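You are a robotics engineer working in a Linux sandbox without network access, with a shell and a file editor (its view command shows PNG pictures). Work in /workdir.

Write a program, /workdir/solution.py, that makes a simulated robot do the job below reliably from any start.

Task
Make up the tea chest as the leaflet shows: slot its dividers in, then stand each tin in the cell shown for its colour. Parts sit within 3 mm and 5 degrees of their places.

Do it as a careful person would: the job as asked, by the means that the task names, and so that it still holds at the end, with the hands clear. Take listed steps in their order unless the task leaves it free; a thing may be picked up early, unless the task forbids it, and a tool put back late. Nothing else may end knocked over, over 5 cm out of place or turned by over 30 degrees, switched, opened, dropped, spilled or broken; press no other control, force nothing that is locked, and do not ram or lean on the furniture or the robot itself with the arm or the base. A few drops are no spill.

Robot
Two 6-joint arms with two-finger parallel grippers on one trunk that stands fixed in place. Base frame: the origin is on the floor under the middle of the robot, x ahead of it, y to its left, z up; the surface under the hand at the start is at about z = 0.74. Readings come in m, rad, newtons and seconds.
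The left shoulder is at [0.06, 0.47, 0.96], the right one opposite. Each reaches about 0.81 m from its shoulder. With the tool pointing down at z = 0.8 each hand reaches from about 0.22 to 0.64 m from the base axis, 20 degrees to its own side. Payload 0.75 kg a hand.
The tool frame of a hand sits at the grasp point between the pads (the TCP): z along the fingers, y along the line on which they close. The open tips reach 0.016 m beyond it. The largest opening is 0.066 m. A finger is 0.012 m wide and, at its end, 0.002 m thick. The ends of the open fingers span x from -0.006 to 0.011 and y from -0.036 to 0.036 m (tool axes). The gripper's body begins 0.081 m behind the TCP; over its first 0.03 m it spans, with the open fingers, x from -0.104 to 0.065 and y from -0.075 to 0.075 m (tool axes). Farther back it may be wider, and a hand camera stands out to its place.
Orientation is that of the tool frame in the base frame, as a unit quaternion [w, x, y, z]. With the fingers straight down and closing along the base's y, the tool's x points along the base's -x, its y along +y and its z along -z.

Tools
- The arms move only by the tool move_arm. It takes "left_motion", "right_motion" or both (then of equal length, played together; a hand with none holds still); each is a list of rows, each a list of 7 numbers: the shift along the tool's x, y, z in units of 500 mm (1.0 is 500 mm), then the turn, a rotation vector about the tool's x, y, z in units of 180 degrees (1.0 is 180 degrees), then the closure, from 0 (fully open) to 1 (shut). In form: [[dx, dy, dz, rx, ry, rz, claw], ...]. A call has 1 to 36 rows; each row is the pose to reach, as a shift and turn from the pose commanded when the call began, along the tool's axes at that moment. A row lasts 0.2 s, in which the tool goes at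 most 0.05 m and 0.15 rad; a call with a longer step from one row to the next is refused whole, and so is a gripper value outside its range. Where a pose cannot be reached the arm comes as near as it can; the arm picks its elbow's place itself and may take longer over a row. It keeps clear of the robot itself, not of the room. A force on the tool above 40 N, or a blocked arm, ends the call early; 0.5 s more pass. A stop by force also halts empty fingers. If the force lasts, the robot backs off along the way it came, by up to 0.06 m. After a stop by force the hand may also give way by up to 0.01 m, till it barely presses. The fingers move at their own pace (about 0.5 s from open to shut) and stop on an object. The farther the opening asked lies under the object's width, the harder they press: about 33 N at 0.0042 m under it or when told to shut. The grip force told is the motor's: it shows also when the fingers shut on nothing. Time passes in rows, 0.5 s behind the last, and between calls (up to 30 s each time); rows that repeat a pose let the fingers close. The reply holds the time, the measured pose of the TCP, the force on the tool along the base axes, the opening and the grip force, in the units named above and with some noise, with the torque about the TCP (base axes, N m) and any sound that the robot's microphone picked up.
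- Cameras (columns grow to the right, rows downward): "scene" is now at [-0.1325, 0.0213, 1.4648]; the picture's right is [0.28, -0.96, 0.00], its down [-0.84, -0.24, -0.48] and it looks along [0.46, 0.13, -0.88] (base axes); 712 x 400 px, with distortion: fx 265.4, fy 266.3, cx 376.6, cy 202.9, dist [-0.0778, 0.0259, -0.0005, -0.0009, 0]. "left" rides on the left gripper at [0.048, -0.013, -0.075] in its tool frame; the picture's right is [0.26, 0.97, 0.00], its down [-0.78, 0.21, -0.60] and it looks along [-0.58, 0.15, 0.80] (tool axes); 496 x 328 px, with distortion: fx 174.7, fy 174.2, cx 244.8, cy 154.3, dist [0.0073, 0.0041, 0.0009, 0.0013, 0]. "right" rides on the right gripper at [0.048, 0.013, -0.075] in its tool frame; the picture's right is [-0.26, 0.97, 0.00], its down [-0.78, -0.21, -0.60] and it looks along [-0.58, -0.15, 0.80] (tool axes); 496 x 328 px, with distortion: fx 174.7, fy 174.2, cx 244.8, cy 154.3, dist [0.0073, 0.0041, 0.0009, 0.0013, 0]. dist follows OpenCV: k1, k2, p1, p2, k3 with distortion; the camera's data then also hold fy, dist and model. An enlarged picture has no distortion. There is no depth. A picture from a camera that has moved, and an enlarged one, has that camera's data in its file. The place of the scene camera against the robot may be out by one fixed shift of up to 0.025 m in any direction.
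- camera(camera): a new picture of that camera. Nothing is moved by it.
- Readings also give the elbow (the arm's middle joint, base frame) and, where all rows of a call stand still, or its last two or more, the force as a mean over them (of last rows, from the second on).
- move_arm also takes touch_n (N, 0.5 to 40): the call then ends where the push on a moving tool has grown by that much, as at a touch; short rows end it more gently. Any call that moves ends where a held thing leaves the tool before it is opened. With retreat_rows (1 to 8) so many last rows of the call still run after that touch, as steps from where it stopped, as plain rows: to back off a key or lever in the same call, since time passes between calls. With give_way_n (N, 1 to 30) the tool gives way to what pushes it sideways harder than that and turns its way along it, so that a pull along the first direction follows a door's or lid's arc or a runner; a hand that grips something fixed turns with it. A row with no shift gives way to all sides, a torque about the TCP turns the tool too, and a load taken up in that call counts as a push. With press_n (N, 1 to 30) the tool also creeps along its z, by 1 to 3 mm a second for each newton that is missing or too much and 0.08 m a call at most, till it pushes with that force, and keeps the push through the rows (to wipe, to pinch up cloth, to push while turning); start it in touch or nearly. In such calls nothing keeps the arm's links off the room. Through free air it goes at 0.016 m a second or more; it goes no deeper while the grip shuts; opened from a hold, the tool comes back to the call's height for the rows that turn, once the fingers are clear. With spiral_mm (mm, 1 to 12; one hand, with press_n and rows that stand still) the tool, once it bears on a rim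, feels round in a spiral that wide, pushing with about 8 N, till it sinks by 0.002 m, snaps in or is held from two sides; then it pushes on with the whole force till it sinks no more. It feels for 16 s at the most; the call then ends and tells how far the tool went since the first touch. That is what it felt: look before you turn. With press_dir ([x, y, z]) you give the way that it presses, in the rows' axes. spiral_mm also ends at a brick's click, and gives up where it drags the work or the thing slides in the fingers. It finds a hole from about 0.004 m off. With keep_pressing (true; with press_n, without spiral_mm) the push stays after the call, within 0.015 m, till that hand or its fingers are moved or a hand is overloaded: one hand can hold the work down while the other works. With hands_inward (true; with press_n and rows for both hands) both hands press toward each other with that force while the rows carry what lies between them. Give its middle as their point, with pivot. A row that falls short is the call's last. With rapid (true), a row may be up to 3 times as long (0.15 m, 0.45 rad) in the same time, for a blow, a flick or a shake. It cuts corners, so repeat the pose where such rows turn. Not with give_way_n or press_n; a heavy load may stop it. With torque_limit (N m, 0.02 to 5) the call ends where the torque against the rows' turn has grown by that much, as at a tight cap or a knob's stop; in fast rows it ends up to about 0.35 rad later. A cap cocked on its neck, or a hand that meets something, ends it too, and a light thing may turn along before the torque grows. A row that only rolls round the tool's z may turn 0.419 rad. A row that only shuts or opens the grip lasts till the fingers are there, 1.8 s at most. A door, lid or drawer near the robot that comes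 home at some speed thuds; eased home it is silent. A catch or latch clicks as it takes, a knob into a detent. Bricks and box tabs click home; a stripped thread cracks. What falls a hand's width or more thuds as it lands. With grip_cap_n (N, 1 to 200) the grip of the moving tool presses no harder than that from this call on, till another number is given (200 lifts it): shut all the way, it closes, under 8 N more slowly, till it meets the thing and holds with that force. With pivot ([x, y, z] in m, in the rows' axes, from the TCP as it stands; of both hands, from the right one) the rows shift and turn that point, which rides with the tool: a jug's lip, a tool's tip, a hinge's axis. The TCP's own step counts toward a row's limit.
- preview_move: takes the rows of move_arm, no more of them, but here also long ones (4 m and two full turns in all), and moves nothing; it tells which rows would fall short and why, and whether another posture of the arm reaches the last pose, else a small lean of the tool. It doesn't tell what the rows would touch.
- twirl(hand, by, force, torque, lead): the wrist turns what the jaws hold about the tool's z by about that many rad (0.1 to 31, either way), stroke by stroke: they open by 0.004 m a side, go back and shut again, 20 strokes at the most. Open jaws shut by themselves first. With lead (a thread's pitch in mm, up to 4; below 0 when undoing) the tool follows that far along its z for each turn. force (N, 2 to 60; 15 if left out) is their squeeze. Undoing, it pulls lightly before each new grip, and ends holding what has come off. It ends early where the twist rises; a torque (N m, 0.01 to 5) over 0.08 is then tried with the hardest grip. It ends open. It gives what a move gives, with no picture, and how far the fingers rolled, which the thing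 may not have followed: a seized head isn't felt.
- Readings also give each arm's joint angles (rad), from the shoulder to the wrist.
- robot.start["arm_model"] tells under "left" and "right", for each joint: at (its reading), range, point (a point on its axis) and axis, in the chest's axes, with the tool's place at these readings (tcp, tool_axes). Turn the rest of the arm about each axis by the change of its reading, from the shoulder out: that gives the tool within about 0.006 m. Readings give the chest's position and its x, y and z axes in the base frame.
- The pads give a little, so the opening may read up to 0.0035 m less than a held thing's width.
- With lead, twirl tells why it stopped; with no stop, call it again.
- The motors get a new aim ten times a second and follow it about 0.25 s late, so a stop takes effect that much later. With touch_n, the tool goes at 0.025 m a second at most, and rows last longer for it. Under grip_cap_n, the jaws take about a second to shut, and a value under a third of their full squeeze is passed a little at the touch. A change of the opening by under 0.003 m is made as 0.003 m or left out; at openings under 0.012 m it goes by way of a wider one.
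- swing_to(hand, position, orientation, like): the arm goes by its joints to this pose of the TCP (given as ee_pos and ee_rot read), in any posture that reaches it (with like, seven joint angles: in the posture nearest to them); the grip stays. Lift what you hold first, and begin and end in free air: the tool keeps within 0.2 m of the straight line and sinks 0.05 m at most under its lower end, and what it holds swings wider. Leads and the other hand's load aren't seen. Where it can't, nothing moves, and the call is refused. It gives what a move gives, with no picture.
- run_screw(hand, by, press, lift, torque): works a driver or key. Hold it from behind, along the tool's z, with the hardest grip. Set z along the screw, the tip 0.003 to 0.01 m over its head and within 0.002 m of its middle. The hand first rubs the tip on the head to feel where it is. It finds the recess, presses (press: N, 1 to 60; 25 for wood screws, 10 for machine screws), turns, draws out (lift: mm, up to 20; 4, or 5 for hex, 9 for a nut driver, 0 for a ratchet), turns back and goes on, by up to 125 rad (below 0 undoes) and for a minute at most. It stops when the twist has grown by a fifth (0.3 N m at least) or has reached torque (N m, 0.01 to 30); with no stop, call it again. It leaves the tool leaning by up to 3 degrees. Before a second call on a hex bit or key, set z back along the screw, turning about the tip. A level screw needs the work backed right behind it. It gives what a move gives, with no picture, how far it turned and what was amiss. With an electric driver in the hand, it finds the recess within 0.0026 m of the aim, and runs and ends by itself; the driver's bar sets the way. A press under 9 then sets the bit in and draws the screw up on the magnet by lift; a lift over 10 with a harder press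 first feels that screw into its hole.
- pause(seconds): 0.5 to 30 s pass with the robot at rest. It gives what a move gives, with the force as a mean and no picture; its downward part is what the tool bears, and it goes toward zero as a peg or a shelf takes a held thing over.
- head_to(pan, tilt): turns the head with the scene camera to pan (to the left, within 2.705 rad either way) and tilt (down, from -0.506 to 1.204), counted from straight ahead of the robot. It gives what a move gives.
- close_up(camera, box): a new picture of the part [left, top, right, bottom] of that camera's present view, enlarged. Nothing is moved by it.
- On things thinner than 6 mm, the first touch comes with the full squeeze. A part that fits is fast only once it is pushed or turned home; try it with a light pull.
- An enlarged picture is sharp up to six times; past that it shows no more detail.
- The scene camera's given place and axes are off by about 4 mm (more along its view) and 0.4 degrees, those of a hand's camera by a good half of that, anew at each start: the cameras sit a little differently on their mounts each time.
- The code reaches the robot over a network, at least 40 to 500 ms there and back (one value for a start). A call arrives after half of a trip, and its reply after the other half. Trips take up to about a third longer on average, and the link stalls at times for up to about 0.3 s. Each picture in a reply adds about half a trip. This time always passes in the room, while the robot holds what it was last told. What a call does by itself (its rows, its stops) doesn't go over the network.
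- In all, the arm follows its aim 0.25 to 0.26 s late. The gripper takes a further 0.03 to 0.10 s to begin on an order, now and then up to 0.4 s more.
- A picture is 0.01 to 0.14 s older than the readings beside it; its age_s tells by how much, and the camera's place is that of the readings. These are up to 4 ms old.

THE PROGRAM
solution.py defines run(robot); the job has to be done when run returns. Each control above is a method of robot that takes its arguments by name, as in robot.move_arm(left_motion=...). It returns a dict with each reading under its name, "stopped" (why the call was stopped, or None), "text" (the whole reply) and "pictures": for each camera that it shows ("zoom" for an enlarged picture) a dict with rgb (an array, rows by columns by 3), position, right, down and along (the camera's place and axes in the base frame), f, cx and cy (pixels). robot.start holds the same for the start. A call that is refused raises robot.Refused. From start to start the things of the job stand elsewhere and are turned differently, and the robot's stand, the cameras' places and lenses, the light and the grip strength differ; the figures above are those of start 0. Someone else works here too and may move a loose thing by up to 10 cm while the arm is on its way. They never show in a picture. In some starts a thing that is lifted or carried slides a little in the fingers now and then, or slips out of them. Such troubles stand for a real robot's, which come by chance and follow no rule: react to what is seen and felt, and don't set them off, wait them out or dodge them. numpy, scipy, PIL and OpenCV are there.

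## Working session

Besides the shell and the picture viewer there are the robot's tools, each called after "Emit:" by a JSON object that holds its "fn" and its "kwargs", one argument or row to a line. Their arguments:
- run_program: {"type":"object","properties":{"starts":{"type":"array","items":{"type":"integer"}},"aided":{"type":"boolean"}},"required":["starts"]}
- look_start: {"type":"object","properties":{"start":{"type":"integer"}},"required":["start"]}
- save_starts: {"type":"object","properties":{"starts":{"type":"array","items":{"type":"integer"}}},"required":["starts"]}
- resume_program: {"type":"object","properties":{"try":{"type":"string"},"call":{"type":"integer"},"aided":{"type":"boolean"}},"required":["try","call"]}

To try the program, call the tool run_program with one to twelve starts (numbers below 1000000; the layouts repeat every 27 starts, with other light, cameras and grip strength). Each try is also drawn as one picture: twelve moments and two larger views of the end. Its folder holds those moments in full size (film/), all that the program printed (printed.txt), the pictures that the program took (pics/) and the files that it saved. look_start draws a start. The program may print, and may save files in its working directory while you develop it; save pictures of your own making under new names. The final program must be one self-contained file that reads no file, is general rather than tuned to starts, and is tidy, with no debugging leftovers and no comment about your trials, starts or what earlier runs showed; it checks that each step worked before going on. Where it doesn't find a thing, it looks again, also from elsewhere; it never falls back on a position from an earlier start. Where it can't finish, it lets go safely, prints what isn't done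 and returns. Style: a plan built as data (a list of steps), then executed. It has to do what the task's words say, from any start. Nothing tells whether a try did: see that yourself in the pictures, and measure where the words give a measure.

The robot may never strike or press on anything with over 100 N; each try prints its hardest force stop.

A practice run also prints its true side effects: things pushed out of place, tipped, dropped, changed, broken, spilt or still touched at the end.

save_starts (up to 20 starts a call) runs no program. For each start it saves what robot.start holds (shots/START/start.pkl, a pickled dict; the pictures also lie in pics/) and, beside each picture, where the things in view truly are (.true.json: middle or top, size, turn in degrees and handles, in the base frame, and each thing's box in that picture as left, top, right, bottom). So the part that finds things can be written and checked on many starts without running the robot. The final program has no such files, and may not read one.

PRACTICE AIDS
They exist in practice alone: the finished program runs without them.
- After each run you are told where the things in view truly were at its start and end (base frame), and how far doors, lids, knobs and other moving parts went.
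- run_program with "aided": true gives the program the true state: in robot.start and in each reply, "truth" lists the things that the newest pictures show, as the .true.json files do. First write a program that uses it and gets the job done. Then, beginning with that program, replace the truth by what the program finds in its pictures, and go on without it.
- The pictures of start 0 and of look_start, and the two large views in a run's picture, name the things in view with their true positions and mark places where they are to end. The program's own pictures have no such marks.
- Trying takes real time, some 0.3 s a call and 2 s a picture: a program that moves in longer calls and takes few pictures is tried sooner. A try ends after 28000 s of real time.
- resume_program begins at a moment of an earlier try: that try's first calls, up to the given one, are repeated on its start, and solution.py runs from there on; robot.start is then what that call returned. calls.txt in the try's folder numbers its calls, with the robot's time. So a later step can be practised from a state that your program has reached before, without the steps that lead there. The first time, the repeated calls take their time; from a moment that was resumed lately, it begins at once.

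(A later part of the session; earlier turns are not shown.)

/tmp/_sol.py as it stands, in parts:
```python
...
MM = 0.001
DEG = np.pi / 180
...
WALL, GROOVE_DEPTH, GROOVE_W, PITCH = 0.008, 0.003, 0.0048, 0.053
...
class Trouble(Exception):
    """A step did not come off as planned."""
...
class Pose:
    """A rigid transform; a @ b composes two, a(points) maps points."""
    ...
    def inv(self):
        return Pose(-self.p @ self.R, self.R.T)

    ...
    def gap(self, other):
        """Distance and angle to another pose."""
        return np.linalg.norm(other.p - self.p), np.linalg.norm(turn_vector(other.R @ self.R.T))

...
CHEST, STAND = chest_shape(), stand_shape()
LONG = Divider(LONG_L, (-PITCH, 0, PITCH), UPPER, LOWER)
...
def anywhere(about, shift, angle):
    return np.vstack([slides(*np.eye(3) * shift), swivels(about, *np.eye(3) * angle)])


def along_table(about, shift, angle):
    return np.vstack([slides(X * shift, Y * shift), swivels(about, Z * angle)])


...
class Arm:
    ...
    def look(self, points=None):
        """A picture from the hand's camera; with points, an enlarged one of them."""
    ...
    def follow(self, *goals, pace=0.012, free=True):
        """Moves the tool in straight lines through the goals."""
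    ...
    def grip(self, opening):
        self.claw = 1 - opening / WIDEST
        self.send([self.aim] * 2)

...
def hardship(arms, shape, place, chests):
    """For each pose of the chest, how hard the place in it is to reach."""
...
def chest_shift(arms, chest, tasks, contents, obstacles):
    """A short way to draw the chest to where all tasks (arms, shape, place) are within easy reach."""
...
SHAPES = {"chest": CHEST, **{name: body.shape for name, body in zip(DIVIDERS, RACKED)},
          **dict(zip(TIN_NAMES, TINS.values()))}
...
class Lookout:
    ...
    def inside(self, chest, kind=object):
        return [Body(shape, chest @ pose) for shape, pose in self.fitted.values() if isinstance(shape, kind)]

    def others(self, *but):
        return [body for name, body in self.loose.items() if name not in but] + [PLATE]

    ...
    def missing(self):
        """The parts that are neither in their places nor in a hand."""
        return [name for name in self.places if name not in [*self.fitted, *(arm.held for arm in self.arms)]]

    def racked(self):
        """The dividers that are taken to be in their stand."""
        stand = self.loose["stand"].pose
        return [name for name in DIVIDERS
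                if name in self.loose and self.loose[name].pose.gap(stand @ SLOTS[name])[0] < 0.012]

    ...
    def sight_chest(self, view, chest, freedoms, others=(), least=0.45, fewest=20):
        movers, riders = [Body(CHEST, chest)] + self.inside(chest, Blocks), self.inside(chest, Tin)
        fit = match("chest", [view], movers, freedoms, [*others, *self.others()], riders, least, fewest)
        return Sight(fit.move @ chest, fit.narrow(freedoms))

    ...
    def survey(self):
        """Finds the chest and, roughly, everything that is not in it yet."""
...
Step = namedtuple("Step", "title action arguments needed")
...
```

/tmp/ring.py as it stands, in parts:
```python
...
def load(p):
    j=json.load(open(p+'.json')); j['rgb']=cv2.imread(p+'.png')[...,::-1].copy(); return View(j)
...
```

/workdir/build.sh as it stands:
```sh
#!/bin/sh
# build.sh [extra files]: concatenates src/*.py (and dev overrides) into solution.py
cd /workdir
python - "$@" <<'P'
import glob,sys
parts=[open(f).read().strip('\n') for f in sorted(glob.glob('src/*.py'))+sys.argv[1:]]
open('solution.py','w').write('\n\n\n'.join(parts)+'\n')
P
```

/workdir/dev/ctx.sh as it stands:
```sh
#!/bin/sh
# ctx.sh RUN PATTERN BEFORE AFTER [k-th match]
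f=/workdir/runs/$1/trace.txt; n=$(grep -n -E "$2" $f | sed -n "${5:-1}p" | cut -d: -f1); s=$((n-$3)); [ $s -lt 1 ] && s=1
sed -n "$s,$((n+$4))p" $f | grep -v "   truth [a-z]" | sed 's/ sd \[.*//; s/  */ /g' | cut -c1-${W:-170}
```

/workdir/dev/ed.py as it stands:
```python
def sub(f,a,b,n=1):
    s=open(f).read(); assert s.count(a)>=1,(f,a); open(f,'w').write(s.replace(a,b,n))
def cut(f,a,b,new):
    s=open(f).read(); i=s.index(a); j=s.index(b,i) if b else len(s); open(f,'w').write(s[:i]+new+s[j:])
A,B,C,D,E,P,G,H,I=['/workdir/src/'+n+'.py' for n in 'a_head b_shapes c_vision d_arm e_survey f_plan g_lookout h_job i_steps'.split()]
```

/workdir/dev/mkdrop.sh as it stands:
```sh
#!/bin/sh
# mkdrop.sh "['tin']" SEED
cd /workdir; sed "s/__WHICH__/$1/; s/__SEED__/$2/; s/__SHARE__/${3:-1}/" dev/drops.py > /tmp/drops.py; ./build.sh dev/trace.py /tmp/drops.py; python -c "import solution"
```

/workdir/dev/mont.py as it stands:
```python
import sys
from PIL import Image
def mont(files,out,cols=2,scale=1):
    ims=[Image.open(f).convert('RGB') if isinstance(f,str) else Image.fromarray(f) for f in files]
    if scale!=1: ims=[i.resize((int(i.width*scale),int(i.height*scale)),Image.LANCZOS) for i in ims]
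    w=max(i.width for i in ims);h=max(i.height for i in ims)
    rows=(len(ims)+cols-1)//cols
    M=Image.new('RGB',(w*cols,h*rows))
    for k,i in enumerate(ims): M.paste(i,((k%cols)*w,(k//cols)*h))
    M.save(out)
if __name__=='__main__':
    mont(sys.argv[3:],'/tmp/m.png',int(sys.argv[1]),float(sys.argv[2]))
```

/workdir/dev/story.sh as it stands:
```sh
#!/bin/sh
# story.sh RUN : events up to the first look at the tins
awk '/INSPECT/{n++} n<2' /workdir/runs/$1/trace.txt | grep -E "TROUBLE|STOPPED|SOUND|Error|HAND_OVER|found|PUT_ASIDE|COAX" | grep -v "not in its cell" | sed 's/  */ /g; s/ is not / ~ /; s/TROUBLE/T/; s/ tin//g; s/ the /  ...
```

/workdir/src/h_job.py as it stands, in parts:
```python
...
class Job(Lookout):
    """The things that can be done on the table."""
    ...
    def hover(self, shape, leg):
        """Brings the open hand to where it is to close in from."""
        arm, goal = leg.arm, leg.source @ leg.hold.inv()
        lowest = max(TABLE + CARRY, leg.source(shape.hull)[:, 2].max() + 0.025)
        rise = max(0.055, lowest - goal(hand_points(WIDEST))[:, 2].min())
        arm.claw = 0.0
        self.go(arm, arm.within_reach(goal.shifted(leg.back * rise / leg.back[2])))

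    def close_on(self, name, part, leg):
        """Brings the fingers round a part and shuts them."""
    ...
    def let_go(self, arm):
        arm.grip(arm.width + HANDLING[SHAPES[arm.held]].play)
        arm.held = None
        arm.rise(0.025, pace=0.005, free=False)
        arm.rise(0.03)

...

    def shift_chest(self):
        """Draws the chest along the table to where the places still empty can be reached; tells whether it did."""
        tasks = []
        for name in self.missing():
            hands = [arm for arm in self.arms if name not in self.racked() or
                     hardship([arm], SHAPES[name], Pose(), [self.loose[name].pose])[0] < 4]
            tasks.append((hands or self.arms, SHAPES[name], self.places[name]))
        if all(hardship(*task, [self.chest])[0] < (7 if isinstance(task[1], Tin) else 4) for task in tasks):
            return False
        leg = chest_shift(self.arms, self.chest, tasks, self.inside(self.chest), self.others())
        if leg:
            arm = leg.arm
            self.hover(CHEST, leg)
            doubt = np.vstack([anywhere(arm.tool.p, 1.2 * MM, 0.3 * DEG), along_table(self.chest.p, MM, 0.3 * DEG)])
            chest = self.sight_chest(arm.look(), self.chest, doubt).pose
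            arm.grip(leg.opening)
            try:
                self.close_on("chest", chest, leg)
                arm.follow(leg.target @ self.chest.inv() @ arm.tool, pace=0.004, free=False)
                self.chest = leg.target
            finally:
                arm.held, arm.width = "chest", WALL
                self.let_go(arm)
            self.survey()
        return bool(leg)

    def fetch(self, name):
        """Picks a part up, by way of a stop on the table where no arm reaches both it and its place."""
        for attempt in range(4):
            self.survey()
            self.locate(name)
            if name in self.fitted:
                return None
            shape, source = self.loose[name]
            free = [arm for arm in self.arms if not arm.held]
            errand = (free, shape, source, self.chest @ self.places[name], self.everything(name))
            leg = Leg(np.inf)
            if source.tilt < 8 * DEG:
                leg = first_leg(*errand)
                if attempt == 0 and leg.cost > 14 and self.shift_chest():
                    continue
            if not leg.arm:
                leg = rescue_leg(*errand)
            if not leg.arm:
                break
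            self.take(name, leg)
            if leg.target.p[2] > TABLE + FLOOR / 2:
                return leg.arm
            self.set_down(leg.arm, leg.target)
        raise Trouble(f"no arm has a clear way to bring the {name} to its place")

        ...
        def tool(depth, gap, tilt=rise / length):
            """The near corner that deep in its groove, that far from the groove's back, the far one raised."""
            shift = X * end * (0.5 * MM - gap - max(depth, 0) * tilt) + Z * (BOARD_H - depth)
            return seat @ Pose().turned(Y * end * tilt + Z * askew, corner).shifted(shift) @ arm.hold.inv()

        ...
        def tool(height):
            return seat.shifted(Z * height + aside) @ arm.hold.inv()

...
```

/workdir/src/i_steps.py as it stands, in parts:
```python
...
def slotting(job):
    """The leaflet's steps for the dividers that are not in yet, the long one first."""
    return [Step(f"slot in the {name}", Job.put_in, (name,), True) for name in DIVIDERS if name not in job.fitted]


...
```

Emit:
{"fn": "run_program", "kwargs": {
  "starts": [0,2,4,7,10,14],
  "aided": true
}}

```text
start 0: the program crashed; ended at 1072 s after 493 calls; force stops 0; side effects: none; picture: runs/032_start0/film.png
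truly, at the start (base frame, m): bamboo tea chest middle [0.495, -0.028, 0.763], turned -151.0 degrees; long divider middle [0.41, 0.225, 0.766], turned -80.0 degrees; short divider middle [0.304, 0.207, 0.766], turned -80.0 degrees; short divider middle [0.339, 0.213, 0.766], turned -80.0 degrees; short divider middle [0.375, 0.219, 0.766], turned -80.0 degrees; green tea tin middle [0.436, -0.351, 0.773], turned -174.0 degrees; yellow tea tin middle [0.519, -0.306, 0.773], turned -1.0 degrees; red tea tin middle [0.312, -0.043, 0.773], turned 151.0 degrees; cream tea tin middle [0.603, -0.284, 0.773], turned -53.0 degrees; blue tea tin middle [0.278, -0.222, 0.773], turned -49.0 degrees; black tea tin middle [0.371, -0.192, 0.773], turned 81.0 degrees; orange tea tin middle [0.379, -0.269, 0.773], turned -56.0 degrees; purple tea tin middle [0.276, -0.309, 0.773], turned -129.0 degrees; divider stand middle [0.357, 0.216, 0.749], turned -80.0 degrees
truly, at the end (base frame, m): bamboo tea chest middle [0.524, 0.071, 0.763], turned -152.0 degrees; long divider middle [0.525, 0.07, 0.767], turned 28.0 degrees; short divider middle [0.478, 0.046, 0.767], turned -62.0 degrees; short divider middle [0.524, 0.07, 0.767], turned -62.0 degrees; short divider middle [0.571, 0.095, 0.767], turned 118.0 degrees; green tea tin middle [0.436, -0.351, 0.773], turned -174.0 degrees; yellow tea tin middle [0.519, -0.306, 0.773], turned -1.0 degrees; red tea tin middle [0.312, -0.043, 0.773], turned 151.0 degrees; cream tea tin middle [0.603, -0.284, 0.773], turned -53.0 degrees; blue tea tin middle [0.278, -0.222, 0.773], turned -49.0 degrees; black tea tin middle [0.371, -0.192, 0.773], turned 81.0 degrees; orange tea tin middle [0.379, -0.269, 0.773], turned -56.0 degrees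; purple tea tin middle [0.276, -0.309, 0.773], turned -129.0 degrees

start 2: the program crashed; ended at 555 s after 305 calls; force stops 0; side effects: none; picture: runs/032_start2/film.png
truly, at the start (base frame, m): bamboo tea chest middle [0.457, 0.156, 0.763], turned -89.0 degrees; long divider middle [0.555, 0.416, 0.766], turned -95.0 degrees; short divider middle [0.447, 0.425, 0.766], turned -95.0 degrees; short divider middle [0.483, 0.422, 0.766], turned -95.0 degrees; short divider middle [0.519, 0.419, 0.766], turned -95.0 degrees; green tea tin middle [0.614, 0.093, 0.773], turned 137.0 degrees; yellow tea tin middle [0.468, -0.102, 0.773], turned -39.0 degrees; red tea tin middle [0.304, -0.343, 0.773], turned 166.0 degrees; cream tea tin middle [0.524, -0.012, 0.773], turned -176.0 degrees; blue tea tin middle [0.6, 0.21, 0.773], turned 63.0 degrees; black tea tin middle [0.336, -0.073, 0.773], turned -80.0 degrees; orange tea tin middle [0.573, -0.169, 0.773], turned -25.0 degrees; purple tea tin middle [0.38, -0.158, 0.773], turned 89.0 degrees; divider stand middle [0.501, 0.421, 0.749], turned -95.0 degrees
truly, at the end (base frame, m): bamboo tea chest middle [0.458, 0.157, 0.763], turned -89.0 degrees; long divider middle [0.459, 0.156, 0.767], turned -89.0 degrees; short divider middle [0.445, 0.425, 0.766], turned -95.0 degrees; short divider middle [0.429, 0.169, 0.771], turned 91.0 degrees; short divider middle [0.458, 0.21, 0.767], turned 1.0 degrees; green tea tin middle [0.614, 0.093, 0.773], turned 137.0 degrees; yellow tea tin middle [0.468, -0.102, 0.773], turned -39.0 degrees; red tea tin middle [0.304, -0.343, 0.773], turned 166.0 degrees; cream tea tin middle [0.524, -0.012, 0.773], turned -176.0 degrees; blue tea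 tin middle [0.6, 0.21, 0.773], turned 63.0 degrees; black tea tin middle [0.336, -0.073, 0.773], turned -80.0 degrees; orange tea tin middle [0.573, -0.169, 0.773], turned -25.0 degrees; purple tea tin middle [0.38, -0.158, 0.773], turned 89.0 degrees; black roller middle [0.31, -0.76, 0.752], turned -90.0 degrees; rusty roller middle [0.41, -0.77, 0.752], turned -90.0 degrees; divider stand middle [0.499, 0.421, 0.749], turned -95.0 degrees
Not done: slot in the second short divider (the second short divider is not in the fingers).
Not done: slot in the third short divider (it has to wait for an earlier step).

start 4: the program crashed; ended at 189 s after 85 calls; force stops 0; side effects: none; picture: runs/032_start4/film.png
truly, at the start (base frame, m): bamboo tea chest middle [0.37, 0.0, 0.763], turned 0.0 degrees; long divider middle [0.386, 0.327, 0.766], turned -90.0 degrees; short divider middle [0.278, 0.327, 0.766], turned -90.0 degrees; short divider middle [0.314, 0.327, 0.766], turned -90.0 degrees; short divider middle [0.35, 0.327, 0.766], turned -90.0 degrees; green tea tin middle [0.359, 0.123, 0.773], turned 51.0 degrees; yellow tea tin middle [0.628, -0.209, 0.773], turned -147.0 degrees; red tea tin middle [0.564, 0.033, 0.773], turned -38.0 degrees; cream tea tin middle [0.301, -0.184, 0.773], turned 30.0 degrees; blue tea tin middle [0.625, -0.11, 0.773], turned 95.0 degrees; black tea tin middle [0.455, 0.173, 0.773], turned -114.0 degrees; orange tea tin middle [0.455, -0.154, 0.773], turned 20.0 degrees; purple tea tin middle [0.232, -0.361, 0.773], turned -43.0 degrees; divider stand middle [0.332, 0.327, 0.749], turned -90.0 degrees
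truly, at the end (base frame, m): bamboo tea chest middle [0.37, 0.0, 0.763], turned 0.0 degrees; long divider middle [0.365, 0.082, 0.742], turned 1.0 degrees; short divider middle [0.278, 0.327, 0.766], turned -90.0 degrees; short divider middle [0.314, 0.327, 0.766], turned -90.0 degrees; short divider middle [0.35, 0.327, 0.766], turned -90.0 degrees; green tea tin middle [0.36, 0.127, 0.773], turned 50.0 degrees; yellow tea tin middle [0.628, -0.209, 0.773], turned -147.0 degrees; red tea tin middle [0.564, 0.033, 0.773], turned -38.0 degrees; cream tea tin middle [0.301, -0.184, 0.773], turned 30.0 degrees; blue tea tin middle [0.625, -0.11, 0.773], turned 95.0 degrees; black tea tin middle [0.455, 0.173, 0.773], turned -114.0 degrees; orange tea tin middle [0.455, -0.154, 0.773], turned 20.0 degrees; purple tea tin middle [0.232, -0.361, 0.773], turned -43.0 degrees; divider stand middle [0.332, 0.327, 0.749], turned -90.0 degrees; black roller middle [0.26, -0.81, 0.752], turned -90.0 degrees; rusty roller middle [0.36, -0.82, 0.752], turned -90.0 degrees
Not done: slot in the long divider (no arm has a clear way to bring the long divider to its place).
Not done: slot in the first short divider (it has to wait for an earlier step).
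Not done: slot in the second short divider (it has to wait for an earlier step).
Not done: slot in the third short divider (it has to wait for an earlier step).

start 7: the program crashed; ended at 352 s after 199 calls; force stops 0; side effects: none; picture: runs/032_start7/film.png
truly, at the start (base frame, m): bamboo tea chest middle [0.444, 0.002, 0.763], turned 96.0 degrees; long divider middle [0.489, 0.286, 0.766], turned -94.0 degrees; short divider middle [0.381, 0.292, 0.766], turned -94.0 degrees; short divider middle [0.417, 0.29, 0.766], turned -94.0 degrees; short divider middle [0.453, 0.288, 0.766], turned -94.0 degrees; green tea tin middle [0.491, -0.473, 0.773], turned -96.0 degrees; yellow tea tin middle [0.424, -0.228, 0.773], turned -92.0 degrees; red tea tin middle [0.308, -0.2, 0.773], turned 70.0 degrees; cream tea tin middle [0.346, -0.367, 0.773], turned 57.0 degrees; blue tea tin middle [0.303, 0.086, 0.773], turned 70.0 degrees; black tea tin middle [0.578, -0.005, 0.773], turned -39.0 degrees; orange tea tin middle [0.511, -0.227, 0.773], turned -26.0 degrees; purple tea tin middle [0.526, -0.323, 0.773], turned -34.0 degrees; divider stand middle [0.435, 0.289, 0.749], turned -94.0 degrees; leaflet middle [0.746, 0.107, 0.873], turned -91.0 degrees
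truly, at the end (base frame, m): bamboo tea chest middle [0.418, 0.015, 0.763], turned 80.0 degrees; long divider middle [0.417, 0.014, 0.767], turned -100.0 degrees; short divider middle [0.381, 0.293, 0.766], turned -94.0 degrees; short divider middle [0.417, 0.29, 0.766], turned -94.0 degrees; short divider middle [0.468, 0.159, 0.742], turned -12.0 degrees; green tea tin middle [0.491, -0.473, 0.773], turned -96.0 degrees; yellow tea tin middle [0.424, -0.228, 0.773], turned -92.0 degrees; red tea tin middle [0.308, -0.2, 0.773], turned 70.0 degrees; cream tea tin middle [0.346, -0.367, 0.773], turned 57.0 degrees; blue tea tin middle [0.303, 0.086, 0.773], turned 70.0 degrees; black tea tin middle [0.578, -0.005, 0.773], turned -39.0 degrees; orange tea tin middle [0.511, -0.227, 0.773], turned -26.0 degrees; purple tea tin middle [0.526, -0.323, 0.773], turned -34.0 degrees
Not done: slot in the first short divider (no arm has a clear way to bring the first short divider to its place).
Not done: slot in the second short divider (it has to wait for an earlier step).
Not done: slot in the third short divider (it has to wait for an earlier step).

start 10: the program crashed; ended at 346 s after 186 calls; force stops 0; side effects: none; picture: runs/032_start10/film.png
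truly, at the start (base frame, m): bamboo tea chest middle [0.391, 0.101, 0.763], turned -101.0 degrees; long divider middle [0.458, 0.363, 0.766], turned -111.0 degrees; short divider middle [0.357, 0.401, 0.766], turned -111.0 degrees; short divider middle [0.39, 0.389, 0.766], turned -111.0 degrees; short divider middle [0.424, 0.376, 0.766], turned -111.0 degrees; green tea tin middle [0.603, -0.099, 0.773], turned 171.0 degrees; yellow tea tin middle [0.263, -0.183, 0.773], turned -76.0 degrees; red tea tin middle [0.426, -0.137, 0.773], turned -38.0 degrees; cream tea tin middle [0.246, 0.039, 0.773], turned 152.0 degrees; blue tea tin middle [0.523, 0.032, 0.773], turned 45.0 degrees; black tea tin middle [0.472, -0.269, 0.773], turned -15.0 degrees; orange tea tin middle [0.346, -0.153, 0.773], turned 32.0 degrees; purple tea tin middle [0.336, -0.311, 0.773], turned 57.0 degrees; divider stand middle [0.407, 0.382, 0.749], turned -111.0 degrees
truly, at the end (base frame, m): bamboo tea chest middle [0.39, 0.098, 0.763], turned -101.0 degrees; long divider middle [0.391, 0.099, 0.767], turned -101.0 degrees; short divider middle [0.355, 0.402, 0.766], turned -111.0 degrees; short divider middle [0.387, 0.39, 0.766], turned -111.0 degrees; short divider middle [0.403, 0.372, 0.764], turned -111.0 degrees; green tea tin middle [0.603, -0.099, 0.773], turned 171.0 degrees; yellow tea tin middle [0.263, -0.183, 0.773], turned -76.0 degrees; red tea tin middle [0.426, -0.137, 0.773], turned -38.0 degrees; cream tea tin middle [0.246, 0.039, 0.773], turned 152.0 degrees; blue tea tin middle [0.523, 0.032, 0.773], turned 45.0 degrees; black tea tin middle [0.472, -0.269, 0.773], turned -15.0 degrees; orange tea tin middle [0.346, -0.153, 0.773], turned 32.0 degrees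; purple tea tin middle [0.336, -0.311, 0.773], turned 57.0 degrees; black roller middle [0.26, -0.76, 0.752], turned -90.0 degrees; divider stand middle [0.405, 0.383, 0.749], turned -111.0 degrees; rusty roller middle [0.36, -0.77, 0.752], turned -90.0 degrees
Not done: slot in the first short divider (no arm has a clear way to bring the first short divider to its place).
Not done: slot in the second short divider (it has to wait for an earlier step).
Not done: slot in the third short divider (it has to wait for an earlier step).

start 14: the program crashed; ended at 970 s after 506 calls; force stops 0; side effects: none; picture: runs/032_start14/film.png
truly, at the start (base frame, m): bamboo tea chest middle [0.319, -0.071, 0.763], turned -89.0 degrees; long divider middle [0.36, 0.17, 0.766], turned -80.0 degrees; short divider middle [0.253, 0.151, 0.766], turned -80.0 degrees; short divider middle [0.289, 0.157, 0.766], turned -80.0 degrees; short divider middle [0.324, 0.163, 0.766], turned -80.0 degrees; green tea tin middle [0.533, 0.109, 0.773], turned 41.0 degrees; yellow tea tin middle [0.444, -0.472, 0.773], turned 172.0 degrees; red tea tin middle [0.454, 0.005, 0.773], turned 60.0 degrees; cream tea tin middle [0.296, -0.242, 0.773], turned -117.0 degrees; blue tea tin middle [0.59, -0.291, 0.773], turned 13.0 degrees; black tea tin middle [0.448, -0.078, 0.773], turned -150.0 degrees; orange tea tin middle [0.346, -0.324, 0.773], turned -177.0 degrees; purple tea tin middle [0.278, -0.456, 0.773], turned -113.0 degrees; divider stand middle [0.306, 0.16, 0.749], turned -80.0 degrees; leaflet middle [0.705, 0.137, 0.873], turned -96.0 degrees
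truly, at the end (base frame, m): bamboo tea chest middle [0.32, -0.072, 0.763], turned -88.0 degrees; long divider middle [0.32, -0.072, 0.767], turned -88.0 degrees; short divider middle [0.323, -0.125, 0.767], turned 2.0 degrees; short divider middle [0.32, -0.072, 0.767], turned -178.0 degrees; short divider middle [0.319, -0.019, 0.767], turned -178.0 degrees; green tea tin middle [0.533, 0.109, 0.773], turned 41.0 degrees; yellow tea tin middle [0.444, -0.472, 0.773], turned 172.0 degrees; red tea tin middle [0.454, 0.005, 0.773], turned 60.0 degrees; cream tea tin middle [0.296, -0.242, 0.773], turned -117.0 degrees; blue tea tin middle [0.59, -0.291, 0.773], turned 13.0 degrees; black tea tin middle [0.448, -0.078, 0.773], turned -150.0 degrees; orange tea tin middle [0.346, -0.324, 0.773], turned -177.0 degrees; purple tea tin middle [0.278, -0.456, 0.773], turned -113.0 degrees; black roller middle [0.26, -0.86, 0.752], turned -90.0 degrees
```

```bash
cd /workdir; for s in 0 2 4 7 10 14; do echo "== $s"; dev/story.sh 032_start$s | grep -v "divider ~ where" | sed 's/ divider//'; done; python dev/mont.py 3 0.85 $(for s in 2 4 7 10; do ls runs/032_start$s/pics/*zoom.png | sort -t/ -k4 -n | tail -1; done)
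```

```text
== 0
[39] T chest ~ in fingers
2 [45] T chest ~ where it was expected
[68] T dropped on purpose
[85] found [450.1 209.25 773.1 ] tilt 92 axis [ 0.94 0.34 -0.03] [([0.451, 0.209, 0.772], 92)]
[97] HO left right cost 10.4 lean 37 back [-0.39 -0.54 0.74]
[169] T dropped on purpose
[186] found [466.19 235.92 760. ] tilt 180 axis [-0. -0. -1.] [([0.466, 0.236, 0.76], 180)]
[198] HO left right cost 9.3 lean 115 back [-0.42 -0.52 0.74]
[218] HO right left cost 9.1 lean 20 back [-0.16 0.7 0.7 ]
[354] T dropped on purpose
[372] found [377.71 181.35 761.59] tilt 90 axis [-0.93 -0.36 0. ] [([0.378, 0.181, 0.76], 90)]
[384] STOPPED move_arm stopped in row 4 (left hand): held thing left tool; commanded pose is now measured one
[384] T left arm was stopped: stopped in row 4 (left hand): held thing left tool; commanded pose is now measured one
[404] found [378.7 176.36 761.49] tilt 90 axis [-0.96 -0.29 -0. ] [([0.379, 0.176, 0.76], 90)]
[416] HO left right cost 9.5 lean 90 back [ 0.02 -0.72 0.7 ]
[436] HO right left cost 5.5 lean 10 back [-0.06 0.71 0.7 ]
== 2
[52] T dropped on purpose
[69] found [493.34 239.62 798.36] tilt 18 axis [ 0.01 -0.31 0.95] [([0.491, 0.231, 0.798], 18)]
[134] T dropped on purpose
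[151] found [531.96 405.15 760.33] tilt 90 axis [1. 0.08 0. ] [([0.533, 0.396, 0.76], 90)]
[163] HO left right cost 9.4 lean 90 back [-0.07 -0.67 0.74]
[181] HO right left cost 3.7 lean 0 back [-0.15 0.7 0.7 ]
[250] T dropped on purpose
[267] found [431.13 172.68 790.35] tilt 77 axis [0.97 0.03 0.23] [([0.429, 0.169, 0.771], 90)]
3 [267] T no arm has a clear way to bring second short to its place
2 [287] T second short ~ in fingers
== 4
[51] T dropped on purpose
[69] found [367.3 84.87 742. ] tilt 90 axis [-0.02 1. 0. ] [([0.365, 0.082, 0.742], 90)]
5 [69] T no arm has a clear way to bring long to its place
== 7
[65] T dropped on purpose
[82] found [430.53 169.23 789.67] tilt 90 axis [-0.97 0.23 -0. ] [([0.431, 0.168, 0.789], 90)]
[94] HO left right cost 5.5 lean 20 back [-0.54 -0.53 0.65]
[166] T dropped on purpose
[183] found [467.5 162.76 742. ] tilt 90 axis [-0.2 -0.98 -0. ] [([0.468, 0.159, 0.742], 90)]
5 [183] T no arm has a clear way to bring first short to its place
== 10
[52] T dropped on purpose
[70] found [377.35 127.54 772.33] tilt 93 axis [-1. -0.01 -0.05] [([0.383, 0.126, 0.772], 92)]
[82] HO left right cost 6.3 lean 29 back [-0.14 -0.72 0.68]
[153] T dropped on purpose
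[170] found [396.09 373.47 763.84] tilt 73 axis [-0.9 0.33 0.3 ] [([0.387, 0.39, 0.766], 7), ([0.403, 0.372, 0.764], 73)
5 [170] T no arm has a clear way to bring first short to its place
== 14
[52] T dropped on purpose
[70] found [339.65 -23.81 779.32] tilt 90 axis [ 1. 0.03 -0. ] [([0.34, -0.03, 0.774], 90)]
[82] HO left right cost 3.7 lean 0 back [-0.08 -0.76 0.65]
[154] T dropped on purpose
[172] found [336.93 169.79 759.85] tilt 90 axis [0.96 0.26 0.01] [([0.336, 0.166, 0.76], 90)]
[184] HO left right cost 5.3 lean 10 back [ 0.22 -0.68 0.7 ]
[256] T dropped on purpose
[274] found [319.77 140.53 760.2 ] tilt 90 axis [0.92 0.39 0. ] [([0.318, 0.136, 0.76], 90)]
[286] HO left right cost 4.6 lean 0 back [-0.08 -0.85 0.51]
[356] T dropped on purpose
[374] found [222.03 85.85 742. ] tilt 90 axis [ 0.05 -1. -0. ] [([0.221, 0.081, 0.742], 90)]
[387] HO left right cost 8.1 lean 0 back [-0.08 -0.76 0.65]
[403] PUT_ASIDE left
[411] T third short cannot go in as it was held
[431] HO left right cost 6.4 lean 0 back [-0.08 -0.76 0.65]
[447] HO left right cost 12.0 lean 29 back [-0.51 -0.5 0.7 ]
```

View /tmp/m.png

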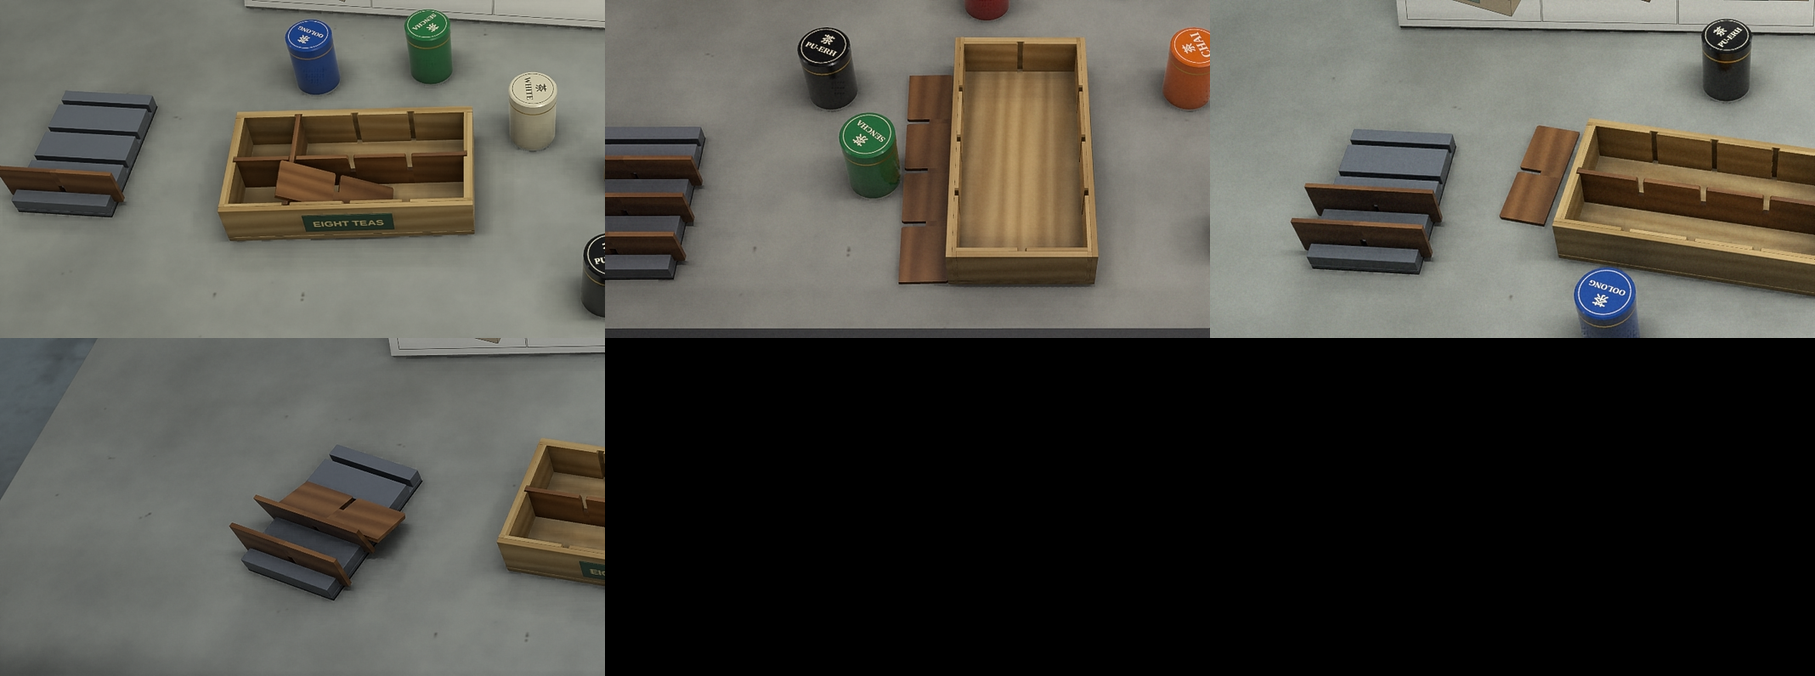

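```bash
cd /workdir && W=190 dev/ctx.sh 032_start0 "SHIFT_CHEST" 3 62 | grep -vE "mine chest|scan [^b]|scan bl"; python - <<'E'
import pickle
log,_=pickle.load(open('/workdir/runs/032_start0/log2.pkl','rb'))
last=None
for i,(n,k,r) in enumerate(log[:70],1):
    for t in r.get('truth') or []:
        if 'chest' in t['name'] and (t['centre'],t['yaw'])!=last: last=(t['centre'],t['yaw']); print(i,n,r.get('time_s'),last)
E
```

```text
[33 72s] errs {'chest': (1,), 'yellow': (3,), 'orange': (1,), 'black': (2,), 'green': (1,), 'blue': (1,), 'purple': (1,), 'cream': (1,), 'red': (1,), 'long': (0,)}
[33 72s] SHIFT_CHEST
[34 85s] r n24 free err [-1.77 -1.64 -1.83] [-0.01 0.07 0.3 ] dq [-0.6 -4.8 15.2 1.6 -9.7 -6.2] z 112.1 op 66.0
[35 85s] fit15 chest v1 sc 0.80 n 347 d [-0.12 -0.29 0.33] [-0.1 -0.02 0.03]
[36 87s] CLOSE_ON chest right cost 1.7 lean 10 grip [79.5 55. 35.7] back [0. 0. 1.]
[37 90s] r n12 free err [-0.54 0.1 -0.79] [ 0.02 -0.1 0.21] dq [ 1. -0.4 4.2 -0.9 -5.5 -2. ] z 53.6 op 30.0
[38 92s] r n2 free err [ 0.06 0.59 -0.39] [-0.09 0. -0.16] dq [ 1.4 2.7 -3.9 -2.3 2.5 5.3] z 48.0 op 30.0
[39 94s] TROUBLE the chest is not in the fingers
[39 94s] LET_GO right
[41 98s] r n6 cont err [-1.15 -0.83 -1.95] [-0.32 0.4 0.13] dq [-0.1 3.9 -1. 1.5 6. -3.4] z 70.6 op 23.0
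[42 99s] r n3 free err [-1.04 -0.74 -0.05] [ 0.15 -0.08 0.04] dq [-0.1 -5.6 10.7 1.1 -7.9 -0.9] z 100.6 op 23.0
[42 99s] RECOVER
[43 102s] r n11 cont err [-0.46 -0.75 -1.39] [-0.06 -0.12 0.07] dq [ 0.3 -2. 8.5 -2.4 -7.2 0.1] z 161.3 op 23.0
[43 102s] SHIFT_CHEST
[44 104s] r n2 free err [-0.37 -0.23 -0.14] [-0.2 0.04 -0.07] dq [ 1.1 0.6 -0.9 -2.9 3.3 3.3] z 113.8 op 66.0
[45 104s] fit16 chest v1 sc 0.05 n 359 d [ 0.05 0.09 -0.3 ] [ 0.02 -0.02 0.08]
[45 104s] TROUBLE the chest is not where it was expected
[45 104s] RECOVER
[46 108s] r n9 cont err [ 0.85 -1.55 -0.3 ] [-0.28 -0.12 -0.22] dq [-1.2 0.1 0.8 -5.8 1.1 4.2] z 162.4 op 66.0
[46 108s] SHIFT_CHEST
[47 110s] r n2 free err [-0.56 -0.14 0.48] [ 0.11 -0.02 0.54] dq [ -0.5 -3.5 4.8 3.2 -3.4 -11.1] z 114.4 op 66.0
[48 110s] fit17 chest v1 sc 0.05 n 346 d [-0.44 0.41 0.04] [ 0.01 0.02 -0.05]
[48 110s] TROUBLE the chest is not where it was expected
[48 110s] STAND_DOWN
[48 110s] RECOVER
[49 114s] r n9 cont err [ 0.35 -0.34 -0.57] [ 0.08 0.15 -0.06] dq [-2. 1.3 -0.4 3.2 -0.1 -2. ] z 162.1 op 66.0
[50 119s] r n22 free err [-0.94 0.73 1.45] [-0.39 -0.3 -0.08] dq [ 5.7 -8.4 0.9 -4.3 -0.1 6.7] z 341.5 op 66.0
[50 119s] PUT_IN long divider
[50 119s] SURVEY
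[51 119s] scan bamboo 0.51 [531. 66.] 27
[51 119s] fit18 chest v1 sc 0.85 n 212 d [ 0.36 -0.49 -0.02] [-0.02 -0. -0.28]
[52 119s] fit19 chest v1 sc 0.86 n 796 d [0.97 0.35 0.33] [-0.05 -0.04 -0.01]
[53 119s] errs {'chest': (1,), 'yellow': (3,), 'orange': (1,), 'black': (2,), 'green': (1,), 'blue': (1,), 'purple': (1,), 'cream': (1,), 'red': (1,), 'long': (0,)}
[53 119s] LOCATE long divider
[54 119s] fit20 stand v1 sc 0.91 n 705 d [-0.23 -0.44 2.33] [-0.25 0.01 -0.49]
[54 119s] fit21 long v1 sc 0.94 n 218 d [-0. -0.09 0.08] [-0.26 0.04 0.03]
[54 119s] TAKE long divider left cost 9.1 lean 29 grip [-35. 0. 26.] back [0. 0. 1.]
[55 130s] l n34 free err [ 0.57 0.18 -1.58] [ 0.36 -0.13 -0.23] dq [ 1.8 4.5 -2.5 -7.4 -3.5 1.4] z 113.5 op 66.0
[56 130s] fit22 stand v1 sc 0.88 n 432 d [-0.13 0.55 -2.6 ] [0.29 0.19 0.03]
[56 130s] fit23 long v1 sc 0.85 n 71 d [-1.34 -0.17 0.02] [-0.16 -0.01 -0. ]
[58 135s] l n7 free err [-0.53 -0.27 -0.51] [ 0.03 0.24 -0.27] dq [ 0.2 2.7 -2.8 -4.3 5.4 1.6] z 72.0 op 24.8
[59 135s] fit24 long v1 sc 0.80 n 113 d [-0.45 0.08 0.08] [ 0.34 -0.01 -0.01]
[59 135s] CLOSE_ON long divider left cost 9.1 lean 29 grip [-35. 0. 26.] back [0. 0. 1.]
[60 138s] l n5 free err [2.08 1.73 0.19] [ 0.12 -0.18 0.47] dq [-4.1 -0.3 -1.3 -2.1 -4.2 4.4] z 50.5 op 24.8
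[61 140s] l n3 free err [-1.47 1.72 -1.32] [0.03 0.31 0.18] dq [-3.6 1. 5.1 2.6 0.7 -2.7] z 43.0 op 24.8
[62 141s] LIFT left
[63 143s] l n6 cont err [ 1.11 -0.67 0.37] [-0.08 0.08 -0.13] dq [-0.4 2.7 -6.5 -3.5 5.3 2.9] z 63.0 op 2.8
[63 143s] CHECK_HOLD left
[65 143s] fit25 long v2 sc 0.88 n 235 d [ 1.51 -0.08 0.69] [-0.05 -0.35 0.06]
[65 143s] hold: pad in part [-37.34 0.1 23.91] lat -0.1 roll,yaw [0.02 0.08] lean -28.57
[65 143s] TRUE [0.409, 0.223, 0.787] -81.0 1 mine [408.26 223.71 787.09] rel None
[66 147s] l n6 free err [1.89 0.47 0.82] [-0.01 -0.42 0.37] dq [-1.1 -1.9 -0.2 0.5 -7.2 1.7] z 133.9 op 2.8
[67 150s] l n12 free err [-0.59 0.95 -0.35] [ 0.01 0.31 -0.4 ] dq [-2.9 1.7 -1.4 2.3 8. -9. ] z 133.3 op 2.8
1 move_arm 6.0 ([0.495, -0.028, 0.763], -151.0)
37 move_arm 90.5 ([0.529, 0.066, 0.763], -153.0)
```

```bash
cd /workdir && python - <<'E'
import sys; sys.path.insert(0,'dev')
from ed import *
cut(H,'    def shift_chest(self):','    def fetch(self, name):','''    def chest_leg(self):
        """The way to draw the chest to where the places still empty can be reached, if that is needed."""
        tasks = []
        for name in self.missing():
            hands = [arm for arm in self.arms if name not in self.racked() or
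                     hardship([arm], SHAPES[name], Pose(), [self.loose[name].pose])[0] < 4]
            tasks.append((hands or self.arms, SHAPES[name], self.places[name]))
        if all(hardship(*task, [self.chest])[0] < (7 if isinstance(task[1], Tin) else 4) for task in tasks):
            return None
        return chest_shift(self.arms, self.chest, tasks, self.inside(self.chest), self.others())

    def shift_chest(self):
        """Takes the chest by a wall and draws it within reach; tells whether it did."""
        self.survey()
        leg = self.chest_leg()
        if not leg:
            return False
        arm = leg.arm
        self.hover(CHEST, leg)
        doubt = np.vstack([anywhere(arm.tool.p, 1.2 * MM, 0.3 * DEG), along_table(self.chest.p, MM, 0.3 * DEG)])
        chest = self.sight_chest(arm.look(), self.chest, doubt).pose
        arm.grip(leg.opening)
        try:
            self.close_on("chest", chest, leg)
            arm.follow(leg.target @ self.chest.inv() @ arm.tool, pace=0.004, free=False)
            self.chest = leg.target
        finally:
            arm.held, arm.width = "chest", WALL
            self.let_go(arm)
        self.survey()
        if self.chest.gap(leg.target)[0] > 0.015:
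            raise Trouble("the chest did not come along")
        return True

''')
sub(I,'''    return [Step(f"slot in the {name}", Job.put_in, (name,), True) for name in DIVIDERS if name not in job.fitted]''','''    return [Step(f"slot in the {name}", Job.put_in, (name,), SHAPES[name] is LONG)
            for name in DIVIDERS if name not in job.fitted]''')
E
dev/mkdrop.sh "['tin']" 5 0.6
```

```text
(no output)
```

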